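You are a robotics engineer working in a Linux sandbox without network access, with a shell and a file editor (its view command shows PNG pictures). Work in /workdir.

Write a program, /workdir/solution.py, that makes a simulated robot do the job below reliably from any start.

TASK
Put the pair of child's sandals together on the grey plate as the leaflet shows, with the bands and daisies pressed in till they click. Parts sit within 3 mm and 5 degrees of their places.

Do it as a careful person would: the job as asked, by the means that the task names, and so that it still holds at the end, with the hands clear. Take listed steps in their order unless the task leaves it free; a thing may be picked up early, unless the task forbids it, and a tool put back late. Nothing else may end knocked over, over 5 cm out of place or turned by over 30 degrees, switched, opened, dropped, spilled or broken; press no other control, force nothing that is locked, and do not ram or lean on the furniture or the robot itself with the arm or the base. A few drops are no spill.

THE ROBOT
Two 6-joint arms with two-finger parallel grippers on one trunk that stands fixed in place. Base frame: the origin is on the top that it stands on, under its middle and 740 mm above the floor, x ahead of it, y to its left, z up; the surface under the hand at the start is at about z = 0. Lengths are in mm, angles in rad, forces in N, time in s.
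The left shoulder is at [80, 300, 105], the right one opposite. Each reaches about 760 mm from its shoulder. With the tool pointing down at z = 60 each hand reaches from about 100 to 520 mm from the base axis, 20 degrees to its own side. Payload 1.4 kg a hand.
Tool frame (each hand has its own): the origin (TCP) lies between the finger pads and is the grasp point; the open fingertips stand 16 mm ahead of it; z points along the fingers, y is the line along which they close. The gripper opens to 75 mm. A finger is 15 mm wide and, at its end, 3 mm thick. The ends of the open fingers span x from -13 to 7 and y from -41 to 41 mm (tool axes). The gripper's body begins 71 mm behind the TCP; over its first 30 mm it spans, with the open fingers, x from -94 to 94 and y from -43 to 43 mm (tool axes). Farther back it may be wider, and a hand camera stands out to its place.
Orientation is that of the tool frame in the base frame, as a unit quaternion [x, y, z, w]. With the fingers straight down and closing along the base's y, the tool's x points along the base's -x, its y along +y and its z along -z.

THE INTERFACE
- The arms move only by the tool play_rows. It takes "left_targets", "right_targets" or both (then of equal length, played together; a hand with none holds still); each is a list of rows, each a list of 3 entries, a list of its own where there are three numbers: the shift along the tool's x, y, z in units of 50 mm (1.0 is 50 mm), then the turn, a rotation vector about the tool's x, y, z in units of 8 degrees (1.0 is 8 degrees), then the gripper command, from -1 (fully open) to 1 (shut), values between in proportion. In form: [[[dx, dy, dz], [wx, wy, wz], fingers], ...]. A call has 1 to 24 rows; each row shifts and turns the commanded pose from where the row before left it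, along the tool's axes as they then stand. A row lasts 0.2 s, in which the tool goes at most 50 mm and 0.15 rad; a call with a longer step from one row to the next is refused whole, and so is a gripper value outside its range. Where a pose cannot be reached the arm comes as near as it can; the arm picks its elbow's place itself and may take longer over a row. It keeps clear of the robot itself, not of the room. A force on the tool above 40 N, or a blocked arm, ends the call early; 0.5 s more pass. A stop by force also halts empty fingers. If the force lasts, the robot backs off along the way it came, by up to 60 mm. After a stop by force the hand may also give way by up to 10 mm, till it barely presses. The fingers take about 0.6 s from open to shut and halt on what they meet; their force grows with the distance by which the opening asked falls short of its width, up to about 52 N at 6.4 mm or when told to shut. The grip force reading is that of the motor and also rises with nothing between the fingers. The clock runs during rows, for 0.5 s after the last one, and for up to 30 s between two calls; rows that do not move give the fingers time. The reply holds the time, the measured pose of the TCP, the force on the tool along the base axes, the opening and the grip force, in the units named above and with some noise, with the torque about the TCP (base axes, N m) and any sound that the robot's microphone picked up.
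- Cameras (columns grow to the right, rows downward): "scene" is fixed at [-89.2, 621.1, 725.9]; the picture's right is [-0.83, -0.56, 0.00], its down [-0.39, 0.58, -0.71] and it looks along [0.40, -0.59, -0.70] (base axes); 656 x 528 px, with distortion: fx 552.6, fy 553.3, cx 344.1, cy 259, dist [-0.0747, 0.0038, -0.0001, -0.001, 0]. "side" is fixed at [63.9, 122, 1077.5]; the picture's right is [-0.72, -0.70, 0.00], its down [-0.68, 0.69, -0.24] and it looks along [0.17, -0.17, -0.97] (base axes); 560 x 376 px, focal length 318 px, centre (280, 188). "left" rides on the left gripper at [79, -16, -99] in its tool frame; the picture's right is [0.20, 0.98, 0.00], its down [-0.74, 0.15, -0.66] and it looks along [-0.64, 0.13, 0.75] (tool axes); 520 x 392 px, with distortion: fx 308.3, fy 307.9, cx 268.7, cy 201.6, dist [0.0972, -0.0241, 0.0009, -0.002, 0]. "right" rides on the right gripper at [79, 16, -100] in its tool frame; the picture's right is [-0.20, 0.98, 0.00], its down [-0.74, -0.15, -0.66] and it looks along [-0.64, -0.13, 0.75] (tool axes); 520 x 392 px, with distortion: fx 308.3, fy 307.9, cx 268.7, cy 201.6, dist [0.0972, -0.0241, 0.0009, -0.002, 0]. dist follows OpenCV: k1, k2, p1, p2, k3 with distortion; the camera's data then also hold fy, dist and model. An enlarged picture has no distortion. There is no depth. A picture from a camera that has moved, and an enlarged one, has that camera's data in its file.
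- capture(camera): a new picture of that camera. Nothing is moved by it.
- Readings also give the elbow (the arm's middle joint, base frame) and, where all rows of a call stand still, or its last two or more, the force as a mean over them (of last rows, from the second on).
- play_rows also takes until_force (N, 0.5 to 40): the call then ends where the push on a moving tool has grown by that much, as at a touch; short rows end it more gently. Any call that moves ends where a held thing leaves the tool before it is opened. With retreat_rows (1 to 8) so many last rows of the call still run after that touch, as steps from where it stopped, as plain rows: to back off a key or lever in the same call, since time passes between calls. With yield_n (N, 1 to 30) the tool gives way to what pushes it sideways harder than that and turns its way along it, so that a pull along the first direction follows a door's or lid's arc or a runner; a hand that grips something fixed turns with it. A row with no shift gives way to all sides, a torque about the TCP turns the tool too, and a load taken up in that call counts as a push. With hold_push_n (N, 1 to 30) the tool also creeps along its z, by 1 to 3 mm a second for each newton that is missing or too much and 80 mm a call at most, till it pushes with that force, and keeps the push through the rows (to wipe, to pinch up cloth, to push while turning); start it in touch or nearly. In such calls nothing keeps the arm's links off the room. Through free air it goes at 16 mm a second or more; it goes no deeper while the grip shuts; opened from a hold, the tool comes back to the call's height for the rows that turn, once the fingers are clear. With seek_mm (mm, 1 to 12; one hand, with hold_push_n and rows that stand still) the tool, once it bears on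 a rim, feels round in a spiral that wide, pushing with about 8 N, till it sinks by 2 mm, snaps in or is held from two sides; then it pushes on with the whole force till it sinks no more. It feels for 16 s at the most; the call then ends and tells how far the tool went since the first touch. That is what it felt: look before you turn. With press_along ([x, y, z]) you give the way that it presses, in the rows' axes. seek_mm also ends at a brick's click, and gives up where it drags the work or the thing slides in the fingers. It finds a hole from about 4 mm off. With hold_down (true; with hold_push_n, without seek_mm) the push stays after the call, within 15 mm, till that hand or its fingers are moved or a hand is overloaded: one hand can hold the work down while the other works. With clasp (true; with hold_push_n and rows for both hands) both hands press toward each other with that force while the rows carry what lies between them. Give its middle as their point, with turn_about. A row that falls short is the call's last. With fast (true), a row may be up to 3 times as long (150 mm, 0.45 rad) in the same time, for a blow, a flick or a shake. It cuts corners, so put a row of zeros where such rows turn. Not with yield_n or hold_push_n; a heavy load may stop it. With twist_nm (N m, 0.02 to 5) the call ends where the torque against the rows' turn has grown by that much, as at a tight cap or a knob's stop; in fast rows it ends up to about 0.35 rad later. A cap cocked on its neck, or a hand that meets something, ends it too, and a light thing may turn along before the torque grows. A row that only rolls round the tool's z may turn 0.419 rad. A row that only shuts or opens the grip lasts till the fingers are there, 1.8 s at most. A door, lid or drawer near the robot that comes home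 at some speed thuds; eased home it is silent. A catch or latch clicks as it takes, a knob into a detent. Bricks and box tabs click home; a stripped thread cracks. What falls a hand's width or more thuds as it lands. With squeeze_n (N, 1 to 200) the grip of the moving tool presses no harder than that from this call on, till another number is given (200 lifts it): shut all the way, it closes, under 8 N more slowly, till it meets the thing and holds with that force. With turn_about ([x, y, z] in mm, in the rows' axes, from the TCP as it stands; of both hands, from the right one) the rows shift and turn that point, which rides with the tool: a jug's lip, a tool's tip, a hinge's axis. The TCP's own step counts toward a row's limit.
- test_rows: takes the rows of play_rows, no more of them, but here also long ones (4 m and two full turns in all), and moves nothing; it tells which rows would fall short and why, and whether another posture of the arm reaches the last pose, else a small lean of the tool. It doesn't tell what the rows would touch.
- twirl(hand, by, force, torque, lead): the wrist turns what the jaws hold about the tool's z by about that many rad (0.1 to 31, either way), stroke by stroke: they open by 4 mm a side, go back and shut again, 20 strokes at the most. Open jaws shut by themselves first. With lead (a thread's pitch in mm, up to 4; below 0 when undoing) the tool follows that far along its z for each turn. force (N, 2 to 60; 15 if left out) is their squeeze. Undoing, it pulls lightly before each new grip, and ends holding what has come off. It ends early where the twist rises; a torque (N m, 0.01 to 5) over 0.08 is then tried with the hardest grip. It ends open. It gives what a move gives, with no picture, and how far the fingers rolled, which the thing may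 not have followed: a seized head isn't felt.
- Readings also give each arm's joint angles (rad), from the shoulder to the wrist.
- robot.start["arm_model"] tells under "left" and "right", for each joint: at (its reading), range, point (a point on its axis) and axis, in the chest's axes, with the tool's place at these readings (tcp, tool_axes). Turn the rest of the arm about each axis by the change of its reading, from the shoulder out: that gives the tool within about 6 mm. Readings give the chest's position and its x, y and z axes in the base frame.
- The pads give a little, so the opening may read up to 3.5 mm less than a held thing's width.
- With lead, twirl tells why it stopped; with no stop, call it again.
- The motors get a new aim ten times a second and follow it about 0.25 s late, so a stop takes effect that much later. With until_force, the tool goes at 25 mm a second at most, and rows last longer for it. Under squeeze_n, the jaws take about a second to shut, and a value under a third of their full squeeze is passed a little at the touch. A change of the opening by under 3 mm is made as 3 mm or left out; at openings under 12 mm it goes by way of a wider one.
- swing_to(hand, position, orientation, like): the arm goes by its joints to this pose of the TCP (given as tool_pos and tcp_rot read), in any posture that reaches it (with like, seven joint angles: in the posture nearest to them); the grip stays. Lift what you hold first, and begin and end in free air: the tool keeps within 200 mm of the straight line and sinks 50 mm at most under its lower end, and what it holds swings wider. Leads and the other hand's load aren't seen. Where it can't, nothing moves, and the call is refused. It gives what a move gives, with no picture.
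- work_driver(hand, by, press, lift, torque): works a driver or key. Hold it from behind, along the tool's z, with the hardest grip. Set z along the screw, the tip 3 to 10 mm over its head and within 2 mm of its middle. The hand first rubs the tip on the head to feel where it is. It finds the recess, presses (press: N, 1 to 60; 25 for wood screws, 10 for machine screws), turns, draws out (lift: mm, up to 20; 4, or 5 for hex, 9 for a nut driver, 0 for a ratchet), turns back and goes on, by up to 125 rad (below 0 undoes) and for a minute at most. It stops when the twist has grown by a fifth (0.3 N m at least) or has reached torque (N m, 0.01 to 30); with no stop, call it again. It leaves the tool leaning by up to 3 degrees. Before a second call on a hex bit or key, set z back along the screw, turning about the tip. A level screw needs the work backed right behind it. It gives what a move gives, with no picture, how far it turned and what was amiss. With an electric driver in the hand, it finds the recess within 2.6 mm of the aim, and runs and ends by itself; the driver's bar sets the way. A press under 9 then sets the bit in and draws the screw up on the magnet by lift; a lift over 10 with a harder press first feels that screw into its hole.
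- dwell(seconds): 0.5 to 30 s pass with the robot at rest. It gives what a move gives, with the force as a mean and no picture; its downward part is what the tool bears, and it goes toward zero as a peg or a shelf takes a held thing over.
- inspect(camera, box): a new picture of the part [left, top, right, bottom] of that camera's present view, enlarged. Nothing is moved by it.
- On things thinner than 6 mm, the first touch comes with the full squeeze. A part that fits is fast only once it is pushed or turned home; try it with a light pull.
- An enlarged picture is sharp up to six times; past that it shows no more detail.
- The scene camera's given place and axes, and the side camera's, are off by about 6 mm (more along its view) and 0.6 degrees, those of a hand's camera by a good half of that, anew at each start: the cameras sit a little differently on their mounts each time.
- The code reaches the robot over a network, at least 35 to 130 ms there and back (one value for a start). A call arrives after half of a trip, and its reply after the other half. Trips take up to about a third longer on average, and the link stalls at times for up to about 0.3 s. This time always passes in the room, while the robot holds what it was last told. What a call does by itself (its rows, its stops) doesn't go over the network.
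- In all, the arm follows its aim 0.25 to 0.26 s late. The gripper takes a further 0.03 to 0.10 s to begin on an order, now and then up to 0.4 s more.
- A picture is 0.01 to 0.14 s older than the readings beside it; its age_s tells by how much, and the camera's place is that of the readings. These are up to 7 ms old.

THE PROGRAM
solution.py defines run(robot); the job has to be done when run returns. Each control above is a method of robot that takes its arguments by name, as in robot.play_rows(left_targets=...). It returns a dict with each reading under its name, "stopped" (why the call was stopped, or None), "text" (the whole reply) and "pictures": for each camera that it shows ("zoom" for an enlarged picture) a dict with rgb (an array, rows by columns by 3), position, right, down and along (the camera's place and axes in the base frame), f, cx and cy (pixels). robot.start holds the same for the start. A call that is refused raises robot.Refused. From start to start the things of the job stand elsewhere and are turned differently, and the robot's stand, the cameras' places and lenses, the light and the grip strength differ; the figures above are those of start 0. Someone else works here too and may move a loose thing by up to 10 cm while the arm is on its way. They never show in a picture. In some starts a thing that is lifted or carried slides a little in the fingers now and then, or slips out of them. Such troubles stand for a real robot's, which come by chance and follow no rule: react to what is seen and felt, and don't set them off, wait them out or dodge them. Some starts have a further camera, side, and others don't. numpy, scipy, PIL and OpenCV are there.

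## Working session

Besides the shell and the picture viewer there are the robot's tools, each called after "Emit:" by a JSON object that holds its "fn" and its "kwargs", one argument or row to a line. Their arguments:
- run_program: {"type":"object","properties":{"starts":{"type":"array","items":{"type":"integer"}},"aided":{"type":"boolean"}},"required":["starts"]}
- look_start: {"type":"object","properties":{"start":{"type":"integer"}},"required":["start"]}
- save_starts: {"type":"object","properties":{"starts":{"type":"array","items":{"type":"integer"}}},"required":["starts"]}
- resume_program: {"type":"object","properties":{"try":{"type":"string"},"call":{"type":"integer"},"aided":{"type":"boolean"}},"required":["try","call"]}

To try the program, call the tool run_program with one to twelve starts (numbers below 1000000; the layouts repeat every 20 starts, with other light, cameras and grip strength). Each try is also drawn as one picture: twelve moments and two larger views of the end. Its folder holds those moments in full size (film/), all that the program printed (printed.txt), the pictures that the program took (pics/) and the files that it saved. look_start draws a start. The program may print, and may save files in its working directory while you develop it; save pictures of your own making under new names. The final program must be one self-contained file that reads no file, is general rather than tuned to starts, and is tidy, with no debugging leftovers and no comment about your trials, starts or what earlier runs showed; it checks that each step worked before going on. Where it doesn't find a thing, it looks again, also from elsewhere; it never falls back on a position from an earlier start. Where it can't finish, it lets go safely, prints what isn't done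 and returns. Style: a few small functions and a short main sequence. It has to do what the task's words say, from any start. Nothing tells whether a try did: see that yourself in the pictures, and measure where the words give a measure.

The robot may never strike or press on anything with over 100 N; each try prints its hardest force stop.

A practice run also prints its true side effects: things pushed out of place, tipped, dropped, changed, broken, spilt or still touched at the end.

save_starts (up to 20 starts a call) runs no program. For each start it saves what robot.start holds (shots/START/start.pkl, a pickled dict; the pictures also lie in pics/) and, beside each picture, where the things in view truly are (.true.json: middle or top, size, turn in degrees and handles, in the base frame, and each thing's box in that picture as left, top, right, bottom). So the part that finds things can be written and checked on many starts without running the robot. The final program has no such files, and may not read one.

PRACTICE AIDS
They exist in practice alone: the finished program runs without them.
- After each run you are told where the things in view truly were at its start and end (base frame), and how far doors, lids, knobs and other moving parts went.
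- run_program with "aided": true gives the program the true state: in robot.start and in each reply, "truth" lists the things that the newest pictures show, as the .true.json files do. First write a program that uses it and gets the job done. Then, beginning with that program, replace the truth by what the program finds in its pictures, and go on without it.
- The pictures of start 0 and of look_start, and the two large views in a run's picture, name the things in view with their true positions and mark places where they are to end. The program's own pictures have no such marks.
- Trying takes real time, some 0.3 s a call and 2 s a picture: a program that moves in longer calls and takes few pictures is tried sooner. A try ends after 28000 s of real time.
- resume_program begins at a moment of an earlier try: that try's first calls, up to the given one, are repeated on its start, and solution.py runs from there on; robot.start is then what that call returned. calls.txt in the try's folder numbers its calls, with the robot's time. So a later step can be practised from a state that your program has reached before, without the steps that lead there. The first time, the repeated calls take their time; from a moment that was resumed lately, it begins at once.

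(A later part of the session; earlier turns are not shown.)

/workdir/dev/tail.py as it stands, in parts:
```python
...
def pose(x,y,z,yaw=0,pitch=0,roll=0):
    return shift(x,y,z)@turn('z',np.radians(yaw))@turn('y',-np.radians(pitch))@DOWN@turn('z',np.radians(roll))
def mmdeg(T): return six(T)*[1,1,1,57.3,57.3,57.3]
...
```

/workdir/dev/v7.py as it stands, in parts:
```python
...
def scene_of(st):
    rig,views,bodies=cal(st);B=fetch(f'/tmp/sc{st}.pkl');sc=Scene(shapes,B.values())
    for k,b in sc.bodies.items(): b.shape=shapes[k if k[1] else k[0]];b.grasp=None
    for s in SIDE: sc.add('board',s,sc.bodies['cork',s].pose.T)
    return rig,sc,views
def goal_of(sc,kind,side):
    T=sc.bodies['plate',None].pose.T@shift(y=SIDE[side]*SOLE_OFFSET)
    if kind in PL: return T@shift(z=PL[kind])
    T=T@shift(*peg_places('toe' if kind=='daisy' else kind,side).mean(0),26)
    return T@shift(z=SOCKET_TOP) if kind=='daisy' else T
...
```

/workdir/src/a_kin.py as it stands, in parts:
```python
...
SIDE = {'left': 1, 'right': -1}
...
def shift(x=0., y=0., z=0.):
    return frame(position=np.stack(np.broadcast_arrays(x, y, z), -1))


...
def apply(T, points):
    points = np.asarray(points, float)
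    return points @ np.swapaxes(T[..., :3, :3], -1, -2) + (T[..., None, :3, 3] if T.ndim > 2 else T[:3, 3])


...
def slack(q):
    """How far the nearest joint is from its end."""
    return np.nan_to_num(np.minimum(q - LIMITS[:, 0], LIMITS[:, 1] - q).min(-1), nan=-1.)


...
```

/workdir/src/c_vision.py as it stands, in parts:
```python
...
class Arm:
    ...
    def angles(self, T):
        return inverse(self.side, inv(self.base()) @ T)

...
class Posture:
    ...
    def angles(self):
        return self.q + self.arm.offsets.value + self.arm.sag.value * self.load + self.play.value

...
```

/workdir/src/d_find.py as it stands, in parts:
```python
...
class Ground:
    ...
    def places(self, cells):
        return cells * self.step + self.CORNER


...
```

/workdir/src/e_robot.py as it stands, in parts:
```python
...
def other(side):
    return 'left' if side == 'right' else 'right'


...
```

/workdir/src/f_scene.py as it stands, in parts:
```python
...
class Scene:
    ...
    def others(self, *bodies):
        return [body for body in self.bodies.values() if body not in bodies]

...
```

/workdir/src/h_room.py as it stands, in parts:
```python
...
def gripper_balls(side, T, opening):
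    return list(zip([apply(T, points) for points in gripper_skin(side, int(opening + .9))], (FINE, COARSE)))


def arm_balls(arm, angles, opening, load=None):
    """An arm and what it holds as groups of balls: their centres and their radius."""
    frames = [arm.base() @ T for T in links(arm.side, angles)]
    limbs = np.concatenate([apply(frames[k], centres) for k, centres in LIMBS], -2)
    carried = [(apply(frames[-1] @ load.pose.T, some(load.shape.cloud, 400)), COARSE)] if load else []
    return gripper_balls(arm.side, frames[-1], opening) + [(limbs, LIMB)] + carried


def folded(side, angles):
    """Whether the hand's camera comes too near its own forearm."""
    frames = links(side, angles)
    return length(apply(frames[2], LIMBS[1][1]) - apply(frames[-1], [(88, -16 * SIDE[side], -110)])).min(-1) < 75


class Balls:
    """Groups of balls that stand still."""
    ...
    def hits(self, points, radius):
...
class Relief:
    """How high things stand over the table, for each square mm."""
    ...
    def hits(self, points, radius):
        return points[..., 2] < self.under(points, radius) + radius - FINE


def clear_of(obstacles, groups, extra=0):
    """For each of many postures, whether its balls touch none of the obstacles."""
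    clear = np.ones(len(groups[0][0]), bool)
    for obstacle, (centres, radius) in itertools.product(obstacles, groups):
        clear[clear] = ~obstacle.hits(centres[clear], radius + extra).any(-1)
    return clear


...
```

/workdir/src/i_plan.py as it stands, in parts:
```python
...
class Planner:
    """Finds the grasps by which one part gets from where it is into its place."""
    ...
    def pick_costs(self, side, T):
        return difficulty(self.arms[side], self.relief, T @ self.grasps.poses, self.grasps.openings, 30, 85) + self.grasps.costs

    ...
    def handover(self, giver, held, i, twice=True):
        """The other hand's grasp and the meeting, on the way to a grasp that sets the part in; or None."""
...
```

```bash
cd /workdir && cat src/h_room.py src/i_plan.py dev/v7.py dev/tail.py dev/lib.py
```

```text
# ---------------------------------------------------------------- keeping clear

FINE, COARSE, LIMB = 1, 5, 42
LIMBS = ((1, [(0, 0, 140), (0, 0, 200), (0, 0, 264)]), (2, [(60, 0, 55), (120, 0, 60), (180, 0, 60), (245, 0, 60)]),
         (3, [(40, 0, 30), (74, 0, 10), (74, 0, 55)]))
SWEEP = (560, 560, 480, 330, 260, 170)


@functools.cache
def gripper_skin(side, opening):
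    """Points on a gripper: close together on the fingertips, wide apart on the rest."""
    def skin(pieces, spacing):
        faces = [piece[corners] for piece in pieces for corners in ConvexHull(piece).simplices]
        return thin_out(np.vstack([fill(face, spacing) for face in faces]), spacing)

    pieces = gripper_pieces(side, opening)
    tips, rest = skin([pieces[0], pieces[3]], 2.5), skin(pieces[1:3] + pieces[4:], 8)
    return np.vstack([tips, rest[rest[:, 2] > -14]]), rest[rest[:, 2] <= -14]


def gripper_balls(side, T, opening):
    return list(zip([apply(T, points) for points in gripper_skin(side, int(opening + .9))], (FINE, COARSE)))


def arm_balls(arm, angles, opening, load=None):
    """An arm and what it holds as groups of balls: their centres and their radius."""
    frames = [arm.base() @ T for T in links(arm.side, angles)]
    limbs = np.concatenate([apply(frames[k], centres) for k, centres in LIMBS], -2)
    carried = [(apply(frames[-1] @ load.pose.T, some(load.shape.cloud, 400)), COARSE)] if load else []
    return gripper_balls(arm.side, frames[-1], opening) + [(limbs, LIMB)] + carried


def folded(side, angles):
    """Whether the hand's camera comes too near its own forearm."""
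    frames = links(side, angles)
    return length(apply(frames[2], LIMBS[1][1]) - apply(frames[-1], [(88, -16 * SIDE[side], -110)])).min(-1) < 75


class Balls:
    """Groups of balls that stand still."""

    def __init__(self, groups):
        self.trees = [(cKDTree(centres), radius) for centres, radius in groups]

    def hits(self, points, radius):
        hit = np.zeros(points.shape[:-1], bool)
        for tree, own in self.trees:
            reach = radius + own + 2
            near = ((points > tree.mins - reach) & (points < tree.maxes + reach)).all(-1)
            hit[near] |= tree.query(points[near], distance_upper_bound=reach)[0] < reach
        return hit


class Relief:
    """How high things stand over the table, for each square mm."""
    CORNER, SIZE = np.array([-250, -850]), np.array([1100, 1700])

    def __init__(self, bodies):
        clouds = [apply(body.pose.T, body.shape.cloud) for body in bodies if not body.holder]
        wall = along(np.array([165, -900, 700]), np.array([165, 900, 700]), 1)
        clouds += [apply(body.pose.T, wall) for body in bodies if body.kind == 'leaflet']
        clouds += [at_height(circle(55, 200) + (x, y), top) for x, y, top in ((0, 0, 900), (60, 300, 140), (60, -300, 140))]
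        points, heights = np.vstack(clouds), np.zeros(self.SIZE, np.float32)
        np.maximum.at(heights, self.cells(points), points[:, 2])
        self.widened = {0: cv2.morphologyEx(heights, cv2.MORPH_CLOSE, np.ones((6, 6), np.uint8)[1:, 1:])}

    def cells(self, points):
        return tuple(np.clip(points[..., k] - self.CORNER[k], 0, self.SIZE[k] - 1).astype(int) for k in (0, 1))

    def under(self, points, radius):
        if radius not in self.widened:
            self.widened[radius] = cv2.dilate(self.widened[0], np.ones((2 * radius + 1,) * 2, np.uint8))
        return self.widened[radius][self.cells(points)]

    def hits(self, points, radius):
        return points[..., 2] < self.under(points, radius) + radius - FINE


def clear_of(obstacles, groups, extra=0):
    """For each of many postures, whether its balls touch none of the obstacles."""
    clear = np.ones(len(groups[0][0]), bool)
    for obstacle, (centres, radius) in itertools.product(obstacles, groups):
        clear[clear] = ~obstacle.hits(centres[clear], radius + extra).any(-1)
    return clear


def free_way(arm, start, end, obstacles, opening, load):
    """Joint angles that lead from start to end with room to spare, or None."""
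    def raised(angles, by):
        return angles + by * np.array([0, -1, .5, 0, 0, 0])

    def passable(corners):
        steps = np.vstack([np.linspace(a, b, int(length((b - a) * SWEEP) / 12) + 2) for a, b in zip(corners, corners[1:])])
        gone, left = length((steps - start) * SWEEP), length((steps - end) * SWEEP)
        roomy = np.minimum(gone, left) > 50
        return not folded(arm.side, steps[roomy]).any() and all(
            clear_of(obstacles, arm_balls(arm, part, opening, load), extra).all()
            for part, extra in ((steps[~roomy & (gone > 15)], 0), (steps[roomy][::4], 9), (steps[roomy], 9)) if len(part))

    rises = [[raised(start, a), raised(end, b)] for a, b in itertools.product((0, .2, .45), repeat=2)]
    middles = [REST] + list(raised((start + end) / 2, .3) + np.random.default_rng(0).normal(0, .4, (40, 6)))
    for detour in rises + [[raised(start, by), middle, raised(end, by)] for middle in middles for by in (.1, .35)]:
        detour = [angles for angles in detour if min(length(angles - start), length(angles - end)) > 0]
        if all(arm.slack(angles) > .03 for angles in detour) and passable([start, *detour, end]):
            return [*detour, end]
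    return None


def vantage(arm, now, points, obstacles, distances, other_eyes=()):
    """Free joint angles, the best first, from which a hand's camera sees the points, unlike the other eyes."""
    random, n, middle = np.random.default_rng(0), 4000, points.mean(0)
    distance, tilt = random.uniform(*distances, n), np.arccos(random.uniform(.3, 1, n))
    cameras = (shift(*middle) @ turn('z', random.uniform(0, 2 * np.pi, n)) @ turn('y', np.pi - tilt)
               @ turn('z', random.uniform(0, 2 * np.pi, n)) @ shift(z=-distance) @ turn('x', random.uniform(-.35, 0, n)))
    angles = arm.angles(cameras @ inv(arm.mount.T))
    keep = np.flatnonzero((arm.slack(angles) > .08) & ~folded(arm.side, angles))[:350]
    cameras, angles, eyes = cameras[keep], angles[keep], cameras[keep, :3, 3]
    u, v, depth = np.moveaxis(apply(inv(cameras), points), -1, 0)
    seen = (abs(u) < .75 * depth) & (v > -.58 * depth) & (v < .25 * depth) & ((v < -.12 * depth) | (abs(u) < .2 * depth))
    lines = points[:, None] + unit(eyes[:, None] - points)[:, :, None] * np.arange(12, 170, 6.)[:, None]
    for obstacle in obstacles:
        seen &= ~obstacle.hits(lines, 0).any(-1)
    alike = sum(ramp(unit(eyes - middle) @ unit(eye - middle), .4, 1) for eye in other_eyes)
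    cost = 3 * (1 - seen.mean(1)) + 1.5 * alike + length(eyes - middle) / 300 + .05 * length(angles - now)
    for i in np.argsort(cost):
        if seen[i].mean() > .3 and clear_of(obstacles, arm_balls(arm, angles[i:i + 1], 75), 22)[0]:
            yield angles[i]


# ---------------------------------------------------------------- choosing how to hold a part

TIP, STAND_OFF = 16, 35
SYMMETRY = {'daisy': 6, **dict.fromkeys(BANDS, 2), **dict.fromkeys(SOLES, 1)}
ENTRY = {'tread': 8, 'cork': 18, 'footbed': 4, 'daisy': DAISY_PEG, **dict.fromkeys(BANDS, PEG_LENGTH)}
UP = np.array([0, 0, 1.])


def grips(kind, side):
    """Where fingers may close on a part: place, closing axis, approach, depth in the hand, width, cost, fit for pressing."""
    if kind in SOLES:
        closing, lowest = (-.1 * SIDE[side], 1, 0), {'tread': .7, 'cork': 3, 'footbed': -1}[kind]
        for x, rise in itertools.product((-34, -46), (0, 1.5, 3)):
            yield (x, SIDE[side] * (6.6 + .1 * x), lowest + rise), closing, -UP, TIP, 55.7, .4 * rise - .005 * x, True
    elif kind == 'daisy':
        for k, depth in itertools.product(range(6), (11, 13)):
            closing = turn('z', k * np.pi / 6)[:3, 0]
            yield UP * DAISY_THICKNESS / 2, closing, -UP, depth, 22.9 + 1.9 * (k % 2), k % 2 + .15 * (depth - 11), True
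    else:
        line, normals = arch(kind, side, 13)
        across = np.cross((line[-1] - line[0]), UP)
        for place, normal in zip(line[1:-1], normals[1:-1]):
            for depth in (7, 11):
                yield place, across, -normal, depth, BAND_WIDTH, .06 * depth + .03 * abs(place[1]), abs(place[1]) < 12
            for depth in (10, 13):
                yield place, normal, (1, 0, 0), depth, BAND_WALL, .5 + .2 * (depth - 10), False


def in_the_way(points, width, opening):
    """Whether points, given in the tool's frame, lie where the fingers come in or close."""
    x, y, z = np.moveaxis(points, -1, 0)
    front, back, thick = [np.interp(z, FINGER[::-1, 0], FINGER[::-1, k]) for k in (1, 2, 4)]
    beside = (abs(y) > width / 2 + 1.8) & (abs(y) < opening / 2 + thick + 2.5)
    return ((beside & (z < TIP + 1.5) & (x < front + 1.5) & (x > back - 1.5)) | (z < -55)).any(-1)


class Grasps:
    """All ways to hold a part: the tool's poses in the part's frame, with the opening to come with."""

    def __init__(self, body):
        leans = np.arange(-24, 25, 8) if body.kind in SOLES else np.arange(-180, 180, 15)
        turns = (turn('y', leans * DEGREE)[:, None] @ turn('z', np.array([0, np.pi]))).reshape(-1, 4, 4)
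        found = []
        for place, closing, approach, depth, width, cost, presses in grips(body.kind, body.side):
            y = unit(np.array(closing, float))
            x = unit(np.cross(y, approach))
            poses = frame(np.c_[x, y, np.cross(x, y)], place) @ turns @ shift(z=-depth)
            opening = min(width + 15, 75)
            if body.kind in BANDS:
                poses = poses[~in_the_way(apply(inv(poses), some(body.shape.cloud, 500)), width, opening)]
            found += [(T, width, opening, cost, presses, place) for T in poses]
        self.poses, self.widths, self.openings, self.costs, self.presses, self.places = map(np.array, zip(*found))


def difficulty(arm, relief, poses, openings, rise, steepest):
    """What speaks against tool poses, from which the tool also has to draw back and to rise; infinite if much."""
    ways = [arm.angles(T) for T in (poses, poses @ shift(z=-STAND_OFF), shift(z=rise) @ poses)]
    spare, tilt = np.min([arm.slack(angles) for angles in ways], 0), np.arccos(np.clip(-poses[:, 2, 2], -1, 1))
    costs = np.full(len(poses), np.inf)
    for opening in np.unique(openings):
        i = np.flatnonzero((spare > .04) & (tilt < steepest * DEGREE) & (openings == opening) & ~folded(arm.side, ways[0]))
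        for angles in ways[:2]:
            i = i[clear_of([relief], arm_balls(arm, angles[i], opening))]
        tips = gripper_balls(arm.side, poses[i], opening)[0][0]
        narrow = sum((tips[..., 2] < relief.under(tips, radius)).any(-1) for radius in (3, 5))
        costs[i] = (tilt[i] / (.7 * steepest * DEGREE)) ** 2 + .04 / spare[i] + .5 * narrow
    return costs


class Planner:
    """Finds the grasps by which one part gets from where it is into its place."""

    def __init__(self, rig, body, goal, relief):
        self.arms, self.body, self.relief, self.grasps = rig.arms, body, relief, Grasps(body)
        self.goals = goal @ turn('z', np.arange(SYMMETRY[body.kind]) * 2 * np.pi / SYMMETRY[body.kind])
        usable = np.flatnonzero(self.grasps.presses)
        self.fitting = {side: np.full(len(self.grasps.poses), np.inf) for side in SIDE}
        for side in SIDE:
            self.fitting[side][usable] = self.fit_costs(side, self.grasps.poses[usable], usable).min(0)

    def fit_costs(self, side, poses, i):
        """For each of the part's equal places, what speaks against setting it in with these grasps."""
        openings, rise = self.grasps.openings[i] - 5, ENTRY[self.body.kind] + 25
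        return np.array([difficulty(self.arms[side], self.relief, shift(z=2) @ goal @ poses, openings, rise, 50)
                         for goal in self.goals]) + self.grasps.costs[i]

    def pick_costs(self, side, T):
        return difficulty(self.arms[side], self.relief, T @ self.grasps.poses, self.grasps.openings, 30, 85) + self.grasps.costs

    def nearest_goal(self, side, held, i):
        """Which of the equal places suits a part that is held so, or None."""
        costs = self.fit_costs(side, held[None], [i])[:, 0]
        return int(costs.argmin()) if self.grasps.presses[i] and np.isfinite(costs.min()) else None

    def meeting(self, giver, held, i, j):
        """A pose of the part in free air at which the other hand can take it with grasp j, or None."""
        random, n = np.random.default_rng(0), 2500
        poses = frame(Rotation.random(n, random_state=0).as_matrix(), random.uniform((220, -100, 120), (400, 100, 230), (n, 3)))
        giving, taking = self.arms[giver], self.arms[other(giver)]
        ways = [(arm, arm.angles(poses @ G @ shift(z=-back)), self.grasps.openings[k])
                for arm, G, k in ((giving, held, i), (taking, self.grasps.poses[j], j)) for back in (0, STAND_OFF + 10)]
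        spare = np.min([arm.slack(angles) for arm, angles, _ in ways], 0)
        for k in np.argsort(poses[:, 2, 3] / 600 - np.minimum(spare, .35))[:12]:
            balls = [arm_balls(arm, angles[k:k + 1], opening) for arm, angles, opening in ways]
            if (spare[k] > .1 and not any(folded(arm.side, angles[k]) for arm, angles, _ in ways)
                    and all(clear_of([self.relief], groups, 12)[0] for groups in balls)
                    and clear_of([Balls((centres[0], radius) for centres, radius in balls[0])], balls[2])[0]):
                return poses[k]
        return None

    def takeovers(self, giver, held, i, costs, tries):
        """The grasps of the other hand, the cheapest first, that leave room for the giving one, each with a meeting."""
        grasps, giving = self.grasps, Balls(gripper_balls(giver, held, self.grasps.openings[i]))
        facing = grasps.poses[:, :3, 2] @ held[:3, 2]
        apart = (facing < .5) & ((length(grasps.places - grasps.places[i]) > 16) | (self.body.kind == 'daisy'))
        order = np.flatnonzero(apart & np.isfinite(costs))
        for j in order[np.argsort(costs[order])][:tries]:
            if clear_of([giving], gripper_balls(other(giver), grasps.poses[j:j + 1], grasps.openings[j]), 1)[0]:
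                meeting = self.meeting(giver, held, i, j)
                if meeting is not None:
                    yield j, meeting

    def handover(self, giver, held, i, twice=True):
        """The other hand's grasp and the meeting, on the way to a grasp that sets the part in; or None."""
        taker = other(giver)
        for step in self.takeovers(giver, held, i, self.fitting[taker], 40):
            return step
        away = np.random.default_rng(0).random(len(self.grasps.costs)) + self.grasps.presses * (self.body.kind in BANDS)
        for j, meeting in itertools.islice(self.takeovers(giver, held, i, away, 200 * twice), 12):
            if self.handover(taker, self.grasps.poses[j], j, False):
                return j, meeting
        return None

    def pick(self, shunned=()):
        """The hand and the grasp to pick the part up with."""
        costs = {side: self.pick_costs(side, self.body.pose.T) for side in SIDE}
        for side, i in shunned:
            costs[side] += 2 * (length(self.grasps.poses[:, :3, 3] - self.grasps.poses[i, :3, 3]) < 6)
        picks = sorted((cost + min(self.fitting[side][i], 4 + 4 * (self.body.kind in SOLES)), side, i)
                       for side in SIDE for i, cost in enumerate(costs[side]) if np.isfinite(cost))
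        for twice, (_, side, i) in itertools.product((False, True), picks[:80]):
            if (np.isfinite(self.fitting[side][i]) or self.body.kind in SOLES
                    or self.handover(side, self.grasps.poses[i], i, twice)):
                return side, i
        raise Trouble('no grasp reaches it')

    def resting_place(self, side, held, i, lying):
        """A level pose on an even spot at which to put the part down, if possible so that it can then be set in."""
        random, n = np.random.default_rng(0), 6000
        poses = shift(*random.uniform((150, -330), (430, 330), (n, 2)).T) @ turn('z', random.uniform(0, 2 * np.pi, n)) @ lying
        points = apply(poses, some(self.body.shape.cloud, 150))
        ground = self.relief.under(points, 5)
        poses[:, 2, 3] += (ground - points[..., 2]).max(1)
        uneven = ground.max(1) - ground.mean(1) + 2 * np.maximum(ground.max(1) - 17, 0)
        order = np.argsort(uneven + 99 * (self.arms[side].slack(self.arms[side].angles(poses @ held)) < .06))[:400]
        costs = difficulty(self.arms[side], self.relief, shift(z=2) @ poses[order] @ held, self.grasps.openings[[i] * 400], 40, 85)
        poses = poses[order[np.isfinite(costs)]]
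        for T in poses[:150]:
            if any(np.isfinite(self.pick_costs(hand, shift(z=1) @ T) + self.fitting[hand]).any() for hand in SIDE):
                return T
        if not len(poses):
            raise Trouble('there is no room to put it down')
        return poses[0]
from v3 import *
PL={'tread':0,'cork':7,'footbed':21}
def scene_of(st):
    rig,views,bodies=cal(st);B=fetch(f'/tmp/sc{st}.pkl');sc=Scene(shapes,B.values())
    for k,b in sc.bodies.items(): b.shape=shapes[k if k[1] else k[0]];b.grasp=None
    for s in SIDE: sc.add('board',s,sc.bodies['cork',s].pose.T)
    return rig,sc,views
def goal_of(sc,kind,side):
    T=sc.bodies['plate',None].pose.T@shift(y=SIDE[side]*SOLE_OFFSET)
    if kind in PL: return T@shift(z=PL[kind])
    T=T@shift(*peg_places('toe' if kind=='daisy' else kind,side).mean(0),26)
    return T@shift(z=SOCKET_TOP) if kind=='daisy' else T
if __name__=='__main__':
  for st in [int(a) for a in sys.argv[1:]] or NEW+OLD:
    rig,sc,views=scene_of(st);out=[];t0=time.time()
    for kind in SOLES+BANDS+('daisy',):
        for side in SIDE:
            b=sc.bodies[kind,side];goal=goal_of(sc,kind,side)
            P=Planner(rig,b,goal,Relief(sc.others(b)))
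            try:
                h,i=P.pick();G=P.grasps.poses[i];tilt=lambda T:round(np.degrees(np.arccos(-T[2,2])))
                o=f'{kind[:2]}{h[0].upper()}{"P" if P.grasps.widths[i]<5 else ""}{tilt(b.pose.T@G)}'
                for _ in range(3):
                    k=P.nearest_goal(h,G,i)
                    if k is not None: o+=f'>{tilt(P.goals[k]@G)}';break
                    if kind in SOLES:
                        T=P.resting_place(h,G,i,np.eye(4));b.pose.T=T;o+=' down%s '%mmdeg(T)[[0,1,2,5]].round().astype(int).tolist();h,i=P.pick();G=P.grasps.poses[i];o+=h[0].upper()
                    else:
                        i,M=P.handover(h,G,i);G=P.grasps.poses[i];h=other(h);o+='*'
            except Trouble as e: o=kind+' '+str(e).upper()
            out.append(o);b.pose.T=goal
    print(st,round(time.time()-t0),' '.join(out),flush=True)


import pickle, time, os
np.set_printoptions(precision=2, suppress=True, linewidth=170)
DOWN=np.diag([-1.,1,-1,1])
def pose(x,y,z,yaw=0,pitch=0,roll=0):
    return shift(x,y,z)@turn('z',np.radians(yaw))@turn('y',-np.radians(pitch))@DOWN@turn('z',np.radians(roll))
def mmdeg(T): return six(T)*[1,1,1,57.3,57.3,57.3]
def werr(A,B): return np.r_[A[:3,3]-B[:3,3],np.degrees(Rotation.from_matrix(A[:3,:3]@B[:3,:3].T).as_rotvec())]
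def overlay(view,bodies=(),sightings=(),scale=1,grip=False):
    im=cv2.resize(np.clip(view.rgb,0,255).astype(np.uint8),None,fx=scale,fy=scale,interpolation=cv2.INTER_CUBIC)
    def dot(p,c,r=0): cv2.circle(im,tuple(int(round(v)) for v in (p+.5)*scale-.5),r,c,-1)
    masks=[(view.draw(b.shape,view.relative(b)),(255,0,0)) for b in bodies if view.sees(b)]+([(view.grippers(),(0,255,255))] if grip else [])
    for m,c in masks:
        for k in cv2.findContours(m,cv2.RETR_LIST,cv2.CHAIN_APPROX_NONE)[0]:
            for p in k[:,0]: dot(p,c)
    for s in sightings:
        if s.view is view:
            for p,m in zip(s.uv,s.misses()): dot(p,(0,0,255) if abs(m)<1 else (255,0,255),1)
    return im
def tile(ims,cols):
    ims=list(ims); ims+= [ims[0]*0]*(-len(ims)%cols); return np.vstack([np.hstack(ims[i:i+cols]) for i in range(0,len(ims),cols)])
def dump(name,im): cv2.imwrite(name+'.jpg',np.clip(im,0,255).astype(np.uint8)[...,::-1])
import io,types,sys
class _P(pickle.Pickler):
    def persistent_id(self,o):
        if isinstance(o,type) and o.__module__==Rig.__module__: return 'class:'+o.__name__
        if o is getattr(self,'robot',0): return 'robot:'
    def reducer_override(self,o):
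        if type(o).__module__==Rig.__module__ and not isinstance(o,(type,types.FunctionType)) and hasattr(o,'__dict__') and not isinstance(o,Exception):
            d=dict(o.__dict__)
            if isinstance(o,View): d['maps']={};d['rgb']=o.rgb.astype(np.float16)
            return object.__new__,(type(o),),d
        return NotImplemented
class _U(pickle.Unpickler):
    def persistent_load(self,i): return globals()[i[6:]] if i.startswith('class:') else self.robot
def store(name,obj,robot=object()):
    with open(name,'wb') as f: p=_P(f);p.robot=robot;p.dump(obj)
def fetch(name,robot=None):
    with open(name,'rb') as f: u=_U(f);u.robot=robot;o=u.load()
    import gc
    for v in gc.get_objects():
        if type(v) is View: v.rgb=v.rgb.astype(np.float32)
    return o
DEBUG=False
import glob,pickle,sys,time
for _f in sorted(glob.glob('/workdir/src/[a-y]_*.py'))+['/workdir/dev/tail.py']: exec(compile(open(_f).read(),_f,'exec'))
def save(name,im): cv2.imwrite('/workdir/pics/'+name+'.png',np.clip(im,0,255).astype(np.uint8)[...,::-1] if im.ndim==3 else im)
def load_old(run):
    L=pickle.load(open(f'/workdir/runs/{run}/log.pkl','rb'))
    st=L[-1]['start']
    arms={h:Arm(h,inv(links(h,np.array(st['arm_model'][h]['at'])[[0,1,3,4,5,6]])[-1])@camera_pose(st['pictures'][h])) for h in SIDE}
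    views=[];last=None
    for l in L:
        if l['tag']=='start': continue
        c=l['cam']
        if last is None or last['r']['clock']!=l['r']['clock'] or last['cam']!=c:
            P={h:Posture(arms[h],angles_read(l['r'],h),l['r'][h+'_grip_width']) for h in SIDE}
        v=View(l['pic'],c,P);v.tag=l['tag'];v.truth=l.get('truth');views.append(v);last=l
    return arms,views,st
def rectify(view,F,xr,yr,res):
    x,y=np.meshgrid(np.arange(*xr,res),np.arange(yr[1],yr[0],-res))
    uv=view.project(apply(F,np.stack([x,y,0*x],-1))).astype(np.float32)
    return cv2.remap(view.rgb,uv[...,0],uv[...,1],cv2.INTER_CUBIC),sample(view.clear(margin=4),uv)
def grid(im,xr,yr,res,step=10):
    im=np.clip(im,0,255).astype(np.uint8)
    for x in range(int(np.ceil(xr[0]/step))*step,int(xr[1]),step):
        u=int(round((x-xr[0])/res)); im[:,u]=im[:,u]*.6+np.array([255,60,60])*.4; cv2.putText(im,str(x),(u+1,10),0,.35,(255,255,0),1)
    for y in range(int(np.ceil((yr[0]+.01)/step))*step,int(yr[1]),step):
        v=int(round((yr[1]-y)/res)); im[v]=im[v]*.6+np.array([255,60,60])*.4; cv2.putText(im,str(y),(1,v-1),0,.35,(255,255,0),1)
    return im
```

View /workdir/start0/pics/000_scene.png

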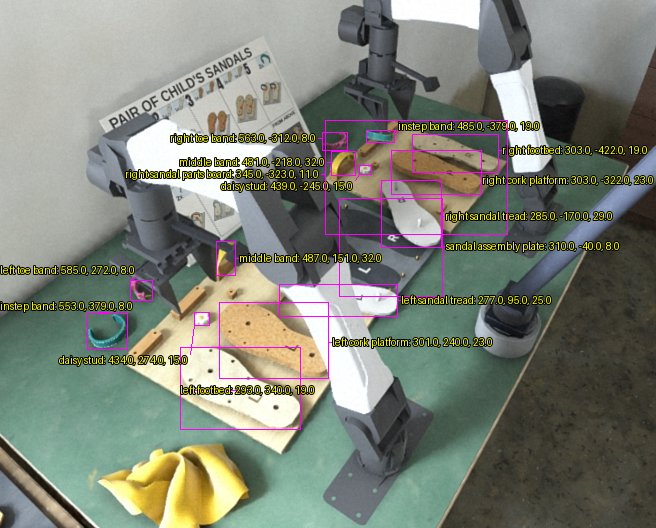

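```bash
cd /workdir && cat dev/v2.py dev/v3.py dev/v4.py dev/e1.py dev/e3.py; ls -la /tmp/*.pkl | head -50; ls pics; ls runs; df -h /tmp /workdir; python - <<'E'
import json
d=json.load(open('shots/0/pics/000_scene.true.json')) if __import__('os').path.exists('shots/0/pics/000_scene.true.json') else None
print(json.dumps(d)[:3000])
E
```

```text
from lib import *
shapes=make_shapes()
NEW=(0,1,2,4,5,7,9,10,12,14,16,17);OLD=(3,8,11,13,15,18,19)
def truths(st):
    import json
    T={}
    for f in glob.glob(f'/workdir/shots/{st}/pics/*.true.json'):
        j=json.load(open(f))
        for t in (j['things'] if isinstance(j,dict) else j):
            if 'centre' in t: T[t['name'],tuple(t['centre'])]=t
    return list(T.values())
def raw(st):
    if st in NEW:
        rig,views,fingers,_,_=fetch(f'/workdir/runs/011_start{st}/raw.pkl')
        for v,b,c in fingers: b.shape=shapes[int(np.sign(b.pose.T[1,3]))]
        return rig,views,fingers
    arms,views,start=load_old(f'008_start{st}')
    rig=Rig.__new__(Rig);rig.arms=arms;rig.postures=views[-1].postures
    for h in SIDE:
        c=np.array([np.median(v.rgb[250:330,240:300],(0,1)) for v in views if v.side==h and v.tag=='survey'])
        for v in views:
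            if v.side==h: v.rgb*=np.median(c[:,1:2]/c,0).astype(np.float32)
    fingers=[]
    for v in views:
        if v.tag=='open':
            for sg in (1,-1):
                b=Body('finger',v.side,shapes[sg],shift(y=sg*.507*v.postures[v.side].opening));b.holder=v.side;fingers.append((v,b,1-grow(v.blind,3)))
    return rig,[v for v in views if v.tag=='survey'],fingers
if __name__=='__main__':
    ims=[]
    for st in [int(a) for a in sys.argv[1:]] or NEW+OLD:
        rig,views,fingers=raw(st)
        bodies,S=calibrate(rig,shapes,views,fingers)
        tr=truths(st);out=[]
        for b in bodies:
            x=[x for x in tr if b.kind in x['name'] and (b.side or '') in x['name']]
            out.append(b.pose.T[:2,3]-x[0]['centre'][:2] if x else [np.nan]*2)
        print(st,len(bodies),np.nanmean(out,0),np.nanstd(out,0),np.round([support(S,b)[0] for b in bodies],2),'fing',np.round([support(S,b)[0] for v,b,c in fingers],1))
        store(f'/tmp/cal{st}.pkl',(rig,views,bodies))
        if len(ims)<12: ims+=[overlay(v,[b for w,b,c in fingers if w is v],S) for v,_,_ in fingers[::6]]
    save('m',cv2.resize(tile(ims,4),None,fx=.8,fy=.8,interpolation=cv2.INTER_AREA))
from v2 import *
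FRONT=np.array([(p,(0,1,0),(-1,0,0),(0,0,1),(0,0,0),(0,0,0)) for p in along(np.array([0,-210.,0]),np.array([0,210.,0]),5)])
def cal(st):
    rig,views,bodies=fetch(f'/tmp/cal{st}.pkl',0)
    for b in bodies: b.shape=shapes[(b.kind,b.side) if b.side else b.kind]
    return rig,views,bodies
if __name__=='__main__':
  for st in [int(a) for a in sys.argv[1:]] or NEW+OLD:
    rig,views,bodies=cal(st);tr=truths(st)
    off=np.r_[[b for b in bodies if b.kind=='plate'][0].pose.T[:2,3]-[x for x in tr if 'plate' in x['name']][0]['centre'][:2],0]
    t=time.time()
    f=[T for s,T in match_outline(views,'pale',FRONT,0,np.arange(-9,10,1.5)) if T[0,3]>430]
    leaf=Body('leaflet',None,shapes['leaflet'],f[0]@shift(z=4.5),spread((50,50,1),(.1,.5,20)))
    S=track([(v,leaf,v.clear()) for v in views if v.sees(leaf)],[leaf.pose],(25,15,10,6,4))
    print(st,'leaflet',mmdeg(leaf.pose.T)[[0,1,2,4,5]],np.round(support(S,leaf),2),round(time.time()-t,1))
    for name,colour,areas in (('instep','teal',(120,3000)),('middle','yellow',(120,3000)),('toe','pink',(120,3000)),('daisy','eye',(15,110)),('daisy','pale',(100,800))):
        t=time.time();P=list(colour_places(views,colour,areas,[leaf]))
        C=np.array([x['centre'] for x in tr if name in x['name']])+off
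        d=length(np.array(P)[:,None]-C) if P else np.zeros((1,2))+99
        print('   ',colour,len(P),d.argmin(0),d.min(0).round(0),end='')
    print()
from v3 import *
import lib
def check(b,tr,off):
    c=apply(b.pose.T,(b.shape.corners.min(0)+b.shape.corners.max(0))/2)
    X=[x for x in tr if b.kind in x['name'] and (b.kind not in('tread','toe') or b.side in x['name'])]
    x=min(X,key=lambda x:length(x['centre']+off-c))
    tilt=np.degrees(np.arccos(b.pose.T[2,2]))
    return length(c-x['centre']-off),tilt-x.get('tilt',0)
if __name__=='__main__':
  lib.DEBUG=len(sys.argv)==2
  for st in [int(a) for a in sys.argv[1:]] or NEW+OLD:
    rig,views,bodies=cal(st);tr=truths(st);t=time.time()
    sc=Scene(shapes,bodies)
    off=np.r_[sc.bodies['plate',None].pose.T[:2,3]-[x for x in tr if 'plate' in x['name']][0]['centre'][:2],0]
    f=[T for s,T in match_outline(views,'pale',FRONT,0,np.arange(-9,10,1.5)) if T[0,3]>430]
    sc.bodies['leaflet',None]=Body('leaflet',None,shapes['leaflet'],f[0]@shift(z=4.5))
    out=[]
    for kind in ('tread',)+BANDS+('daisy',):
        for side in SIDE:
            b=Body(kind,side,shapes[kind,side],np.eye(4))
            ok=sc.find(b,views,apply(sc.bodies['cork',side].pose.T,(170,0,0)))
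            sh=support([measure(*w,1.2) for w in sc.watch(views,[b])],b)[0]
            out.append('%s %.2f %.0f/%.0f'%(kind[:2],sh,*check(b,tr,off)) if ok else kind[:2]+' ---')
    print(st,round(time.time()-t),' | '.join(out),flush=True)
    store(f'/tmp/sc{st}.pkl',sc.bodies)
def run(robot):
    shapes=make_shapes();rig=Rig(robot)
    views=look_round(rig);fingers=look_at_fingers(rig,shapes)
    t=time.time()
    bodies,S=calibrate(rig,shapes,views,fingers)
    print('time',time.time()-t,'clock',rig.reply['clock'])
    for b in bodies: print(b.kind,b.side,mmdeg(b.pose.T)[[0,1,5]],np.round(support(S,b),2))
    for a in rig.arms.values(): print('  ',a.offsets.value*100,a.sag.value*100,a.mount.error()*[1,1,1,57,57,57])
    dump('fingers',tile([overlay(v,[b for w,b,c in fingers if w is v],S) for v,_,_ in fingers[::2]],3))
    store('state.pkl',(rig,bodies,views),robot)
def run(robot):
    rig,views,bodies=fetch('/tmp/cal0.pkl',0);rig.robot=robot;rig.read(robot.start)
    h='left';rig.fingers[h]=1
    def rd(): r=rig.reply;return frame(Rotation.from_quat(r[h+'_tcp_rot']).as_matrix(),r[h+'_tool_pos'])
    C=pose(270,60,100,-20,0)
    rig.read(robot.swing_to(hand=h,position=list(C[:3,3]),orientation=list(Rotation.from_matrix(C[:3,:3]).as_quat())))
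    def show(tag):
        r=rig.reply;print(tag.ljust(8),werr(rd(),C),np.round((angles_read(r,h)-inverse(h,C))*1000).astype(int),r['stopped'] or '')
    show('swing')
    for s in (1,4): rig.read(robot.dwell(seconds=s));show('dwell')
    for i in range(3): rig.stay(h);show('stay')
    for d,n in (((1,0,0),5),((-1,0,0),5),((0,.5,0),4),((0,0,-3),4)):
        for i in range(n):
            N=shift(*d)@C;rig.play(h,np.array([C,N]));C=N;show(str(d).replace(' ',''))
        rig.read(robot.dwell(seconds=2));show('dwell')
    for a in (1,2,3):
      for k in range(2):
        P=[C]+[shift(*(a*(1-i/8)*np.array([np.cos(i*2.4),np.sin(i*2.4),np.cos(i*np.pi)])))@C for i in range(9)]
        rig.play(h,np.array(P));show('shake%d'%a)
-rw-r--r-- 1 agent agent 36119563 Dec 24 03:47 /tmp/cal0.pkl
-rw-r--r-- 1 agent agent 36123557 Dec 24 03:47 /tmp/cal1.pkl
-rw-r--r-- 1 agent agent 36121153 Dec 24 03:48 /tmp/cal10.pkl
-rw-r--r-- 1 agent agent 34963288 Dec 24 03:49 /tmp/cal11.pkl
-rw-r--r-- 1 agent agent 36123554 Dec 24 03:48 /tmp/cal12.pkl
-rw-r--r-- 1 agent agent 34963385 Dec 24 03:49 /tmp/cal13.pkl
-rw-r--r-- 1 agent agent 36121957 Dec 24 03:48 /tmp/cal14.pkl
-rw-r--r-- 1 agent agent 34963360 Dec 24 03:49 /tmp/cal15.pkl
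-rw-r--r-- 1 agent agent 36125148 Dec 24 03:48 /tmp/cal16.pkl
-rw-r--r-- 1 agent agent 36121152 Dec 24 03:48 /tmp/cal17.pkl
-rw-r--r-- 1 agent agent 34963386 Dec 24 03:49 /tmp/cal18.pkl
-rw-r--r-- 1 agent agent 34963388 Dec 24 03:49 /tmp/cal19.pkl
-rw-r--r-- 1 agent agent 36125149 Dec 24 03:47 /tmp/cal2.pkl
-rw-r--r-- 1 agent agent 34963336 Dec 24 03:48 /tmp/cal3.pkl
-rw-r--r-- 1 agent agent 36122752 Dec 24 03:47 /tmp/cal4.pkl
-rw-r--r-- 1 agent agent 36125949 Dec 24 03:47 /tmp/cal5.pkl
-rw-r--r-- 1 agent agent 36121951 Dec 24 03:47 /tmp/cal7.pkl
-rw-r--r-- 1 agent agent 34963362 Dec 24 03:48 /tmp/cal8.pkl
-rw-r--r-- 1 agent agent 36118759 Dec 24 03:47 /tmp/cal9.pkl
-rw-r--r-- 1 agent agent  3163564 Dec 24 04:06 /tmp/sc0.pkl
-rw-r--r-- 1 agent agent  3163564 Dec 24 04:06 /tmp/sc1.pkl
-rw-r--r-- 1 agent agent  3163564 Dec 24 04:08 /tmp/sc10.pkl
-rw-r--r-- 1 agent agent  3163564 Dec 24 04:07 /tmp/sc11.pkl
-rw-r--r-- 1 agent agent  3163564 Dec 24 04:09 /tmp/sc12.pkl
-rw-r--r-- 1 agent agent  3163564 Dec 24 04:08 /tmp/sc13.pkl
-rw-r--r-- 1 agent agent  3163564 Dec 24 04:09 /tmp/sc14.pkl
-rw-r--r-- 1 agent agent  3163564 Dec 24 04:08 /tmp/sc15.pkl
-rw-r--r-- 1 agent agent  3163564 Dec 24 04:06 /tmp/sc16.pkl
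-rw-r--r-- 1 agent agent  3163564 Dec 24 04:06 /tmp/sc17.pkl
-rw-r--r-- 1 agent agent  3163564 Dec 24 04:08 /tmp/sc18.pkl
-rw-r--r-- 1 agent agent  3163564 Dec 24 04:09 /tmp/sc19.pkl
-rw-r--r-- 1 agent agent  3163564 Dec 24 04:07 /tmp/sc2.pkl
-rw-r--r-- 1 agent agent  3163564 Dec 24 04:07 /tmp/sc3.pkl
-rw-r--r-- 1 agent agent  3163564 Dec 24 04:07 /tmp/sc4.pkl
-rw-r--r-- 1 agent agent  3163564 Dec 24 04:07 /tmp/sc5.pkl
-rw-r--r-- 1 agent agent  3163564 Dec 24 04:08 /tmp/sc7.pkl
-rw-r--r-- 1 agent agent  3163564 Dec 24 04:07 /tmp/sc8.pkl
-rw-r--r-- 1 agent agent  3163564 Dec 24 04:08 /tmp/sc9.pkl
m.png
m2.png
m3.png
m4.png
scenes0.png
scenes1.png
002_start1
003_start6
004_start6
005_start6
006_start6
007_start6
008_start0
008_start11
008_start13
008_start15
008_start18
008_start19
008_start3
008_start8
009_start0
010_start0
011_start0
011_start1
011_start10
011_start12
011_start14
011_start16
011_start17
011_start2
011_start4
011_start5
011_start7
011_start9
012_start0
013_start0
014_start0
Filesystem      Size  Used Avail Use% Mounted on
/dev/vda        252G  3.4G   78G   5% /
/dev/vda        252G  3.4G   78G   5% /
{"time_s": 0.0, "things": [{"name": "sandal assembly plate", "centre": [310.0, -40.0, 8.0], "size": [200.0, 236.0, 16.0], "yaw": -90.0, "tilt": 0, "foot_top_z": [0.0, 16.0], "box": [339, 198, 442, 296]}, {"name": "left sandal tread", "centre": [277.0, 95.0, 25.0], "size": [210.0, 80.0, 25.0], "yaw": 23.0, "tilt": 3, "foot_top_z": [7.0, 43.0], "box": [279, 284, 397, 316]}, {"name": "left cork platform", "centre": [301.0, 240.0, 23.0], "size": [210.0, 80.0, 14.0], "yaw": 5.0, "tilt": 0, "foot_top_z": [16.0, 30.0], "box": [219, 302, 328, 378]}, {"name": "left footbed", "centre": [293.0, 340.0, 19.0], "size": [210.0, 80.0, 5.0], "yaw": 5.0, "tilt": 0, "foot_top_z":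 [16.0, 21.0], "box": [180, 347, 300, 429]}, {"name": "right sandal tread", "centre": [285.0, -170.0, 29.0], "size": [210.0, 80.0, 25.0], "yaw": 142.0, "tilt": 0, "foot_top_z": [16.0, 41.0], "box": [381, 180, 441, 247]}, {"name": "right cork platform", "centre": [303.0, -322.0, 23.0], "size": [210.0, 80.0, 14.0], "yaw": 0.0, "tilt": 0, "foot_top_z": [16.0, 30.0], "box": [391, 150, 481, 194]}, {"name": "right footbed", "centre": [303.0, -422.0, 19.0], "size": [210.0, 80.0, 5.0], "yaw": 0.0, "tilt": 0, "foot_top_z": [16.0, 21.0], "box": [412, 134, 498, 172]}, {"name": "instep band", "centre": [553.0, 379.0, 8.0], "size": [16.0, 60.0, 60.0], "yaw": -93.0, "tilt": 90, "foot_top_z": [0.0, 16.0], "box": [87, 313, 127, 349]}, {"name": "middle band", "centre": [487.0, 151.0, 32.0], "size": [16.0, 74.0, 44.0], "yaw": 5.0, "tilt": 0, "foot_top_z": [10.0, 55.0], "box": [216, 241, 235, 275]}, {"name": "left toe band", "centre": [585.0, 272.0, 8.0], "size": [24.0, 67.0, 42.0], "yaw": 119.0, "tilt": 91, "foot_top_z": [-9.0, 25.0], "box": [130, 280, 152, 300]}, {"name": "daisy stud", "centre": [434.0, 274.0, 15.0], "size": [24.0, 24.0, 14.0], "yaw": -36.0, "tilt": 0, "foot_top_z": [8.0, 22.0], "box": [194, 312, 209, 325]}, {"name": "instep band", "centre": [485.0, -379.0, 19.0], "size": [16.0, 60.0, 60.0], "yaw": -74.0, "tilt": 66, "foot_top_z": [-5.0, 44.0], "box": [366, 130, 394, 142]}, {"name": "middle band", "centre": [481.0, -218.0, 32.0], "size": [16.0, 74.0, 44.0], "yaw": 0.0, "tilt": 0, "foot_top_z": [10.0, 55.0], "box": [331, 151, 355, 175]}, {"name": "right toe band", "centre": [563.0, -312.0, 8.0], "size": [24.0, 67.0, 42.0], "yaw": 92.0, "tilt": 91, "foot_top_z": [-9.0, 25.0], "box": [322, 132, 347, 150]}, {"name": "daisy stud", "centre": [439.0, -245.0, 15.0], "size": [24.0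, 24.0, 14.0], "yaw": -131.0, "tilt": 0, "foot_top_z": [8.0, 22.0], "box": [359, 165, 371, 174]}, {"name": "right sandal parts board", "centre": [345.0, -323.0, 11.0], "size": [300.0, 310.0, 22.0], "yaw": -90.0, "tilt": 0, "foot_top_z": [0.0, 22.0], "box": [325, 120, 507, 234]}]}
```

```bash
cd /workdir/dev && cat > v8.py <<'E'
from v7 import *
st=int(sys.argv[1]);kind,side=sys.argv[2:4]
rig,sc,views=scene_of(st)
for k in SOLES+BANDS+('daisy',):
    if k==kind: break
    for s in SIDE: sc.bodies[k,s].pose.T=goal_of(sc,k,s)
b=sc.bodies[kind,side];print(mmdeg(b.pose.T), 'lowest',apply(b.pose.T,b.shape.cloud)[:,2].min(),'leaflet',mmdeg(sc.bodies['leaflet',None].pose.T))
R=Relief(sc.others(b));P=Planner(rig,b,goal_of(sc,kind,side),R);g=P.grasps
print(len(g.poses),'grasps',(g.widths<5).sum(),'pinch','fit',{h:np.isfinite(P.fitting[h]).sum() for h in SIDE})
for h in SIDE:
    arm=rig.arms[h];poses=b.pose.T@g.poses
    ways=[arm.angles(T) for T in (poses,poses@shift(z=-35),shift(z=30)@poses)]
    sp=np.min([arm.slack(a) for a in ways],0);tilt=np.degrees(np.arccos(-poses[:,2,2]))
    ok=(sp>.04)&(tilt<85);print(h,'reach',ok.sum(),'unfolded',(ok&~folded(h,ways[0])).sum())
    c=P.pick_costs(h,b.pose.T);print('  free',np.isfinite(c).sum(),'pinch',np.isfinite(c[g.widths<5]).sum())
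    for i in np.argsort(c)[:8]:
        if np.isfinite(c[i]):
            t=time.time();r=P.handover(h,g.poses[i],i,False)
            giving=Balls(gripper_balls(h,g.poses[i],g.openings[i]));J=np.flatnonzero(np.isfinite(P.fitting[other(h)]))
            room=[j for j in J if clear_of([giving],gripper_balls(other(h),g.poses[j:j+1],g.openings[j]),1)[0]]
            print('   ',i,round(c[i],2),g.widths[i],g.places[i],g.poses[i][:3,2],round(tilt[i]),'ho',r and r[0],round(time.time()-t,1),'room',len(room),'of',len(J))
    if not np.isfinite(c).any():
        for i in np.flatnonzero(ok)[np.argsort(tilt[ok])][:10]:
            B=arm_balls(arm,ways[0][i:i+1],g.openings[i]);print('  ',round(tilt[i]),g.widths[i],[int(R.hits(c,r).sum()) for c,r in B],[c[R.hits(c,r)][:1] for c,r in B])
E
python v8.py 0 toe left; python v8.py 0 instep left
```

```text
[573.17 272.02   9.63 -37.9   86.08  24.11] lowest 0.3404195004108246 leaflet [547.  -18.    4.5   0.    0.    0. ]
1046 grasps 10 pinch fit {'left': np.int64(32), 'right': np.int64(56)}
left reach 0 unfolded 0
  free 0 pinch 0
right reach 0 unfolded 0
  free 0 pinch 0
[565.03 380.78   8.85  -8.07 -89.35  -8.56] lowest 0.6700171057926188 leaflet [547.  -18.    4.5   0.    0.    0. ]
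1026 grasps 2 pinch fit {'left': np.int64(36), 'right': np.int64(36)}
left reach 1 unfolded 1
  free 1 pinch 1
    563 1.39 3.15 [ 0.   0.  45.8] [-0.97  0.26  0.  ] 15 ho None 0.0 room 0 of 36
right reach 0 unfolded 0
  free 0 pinch 0
```

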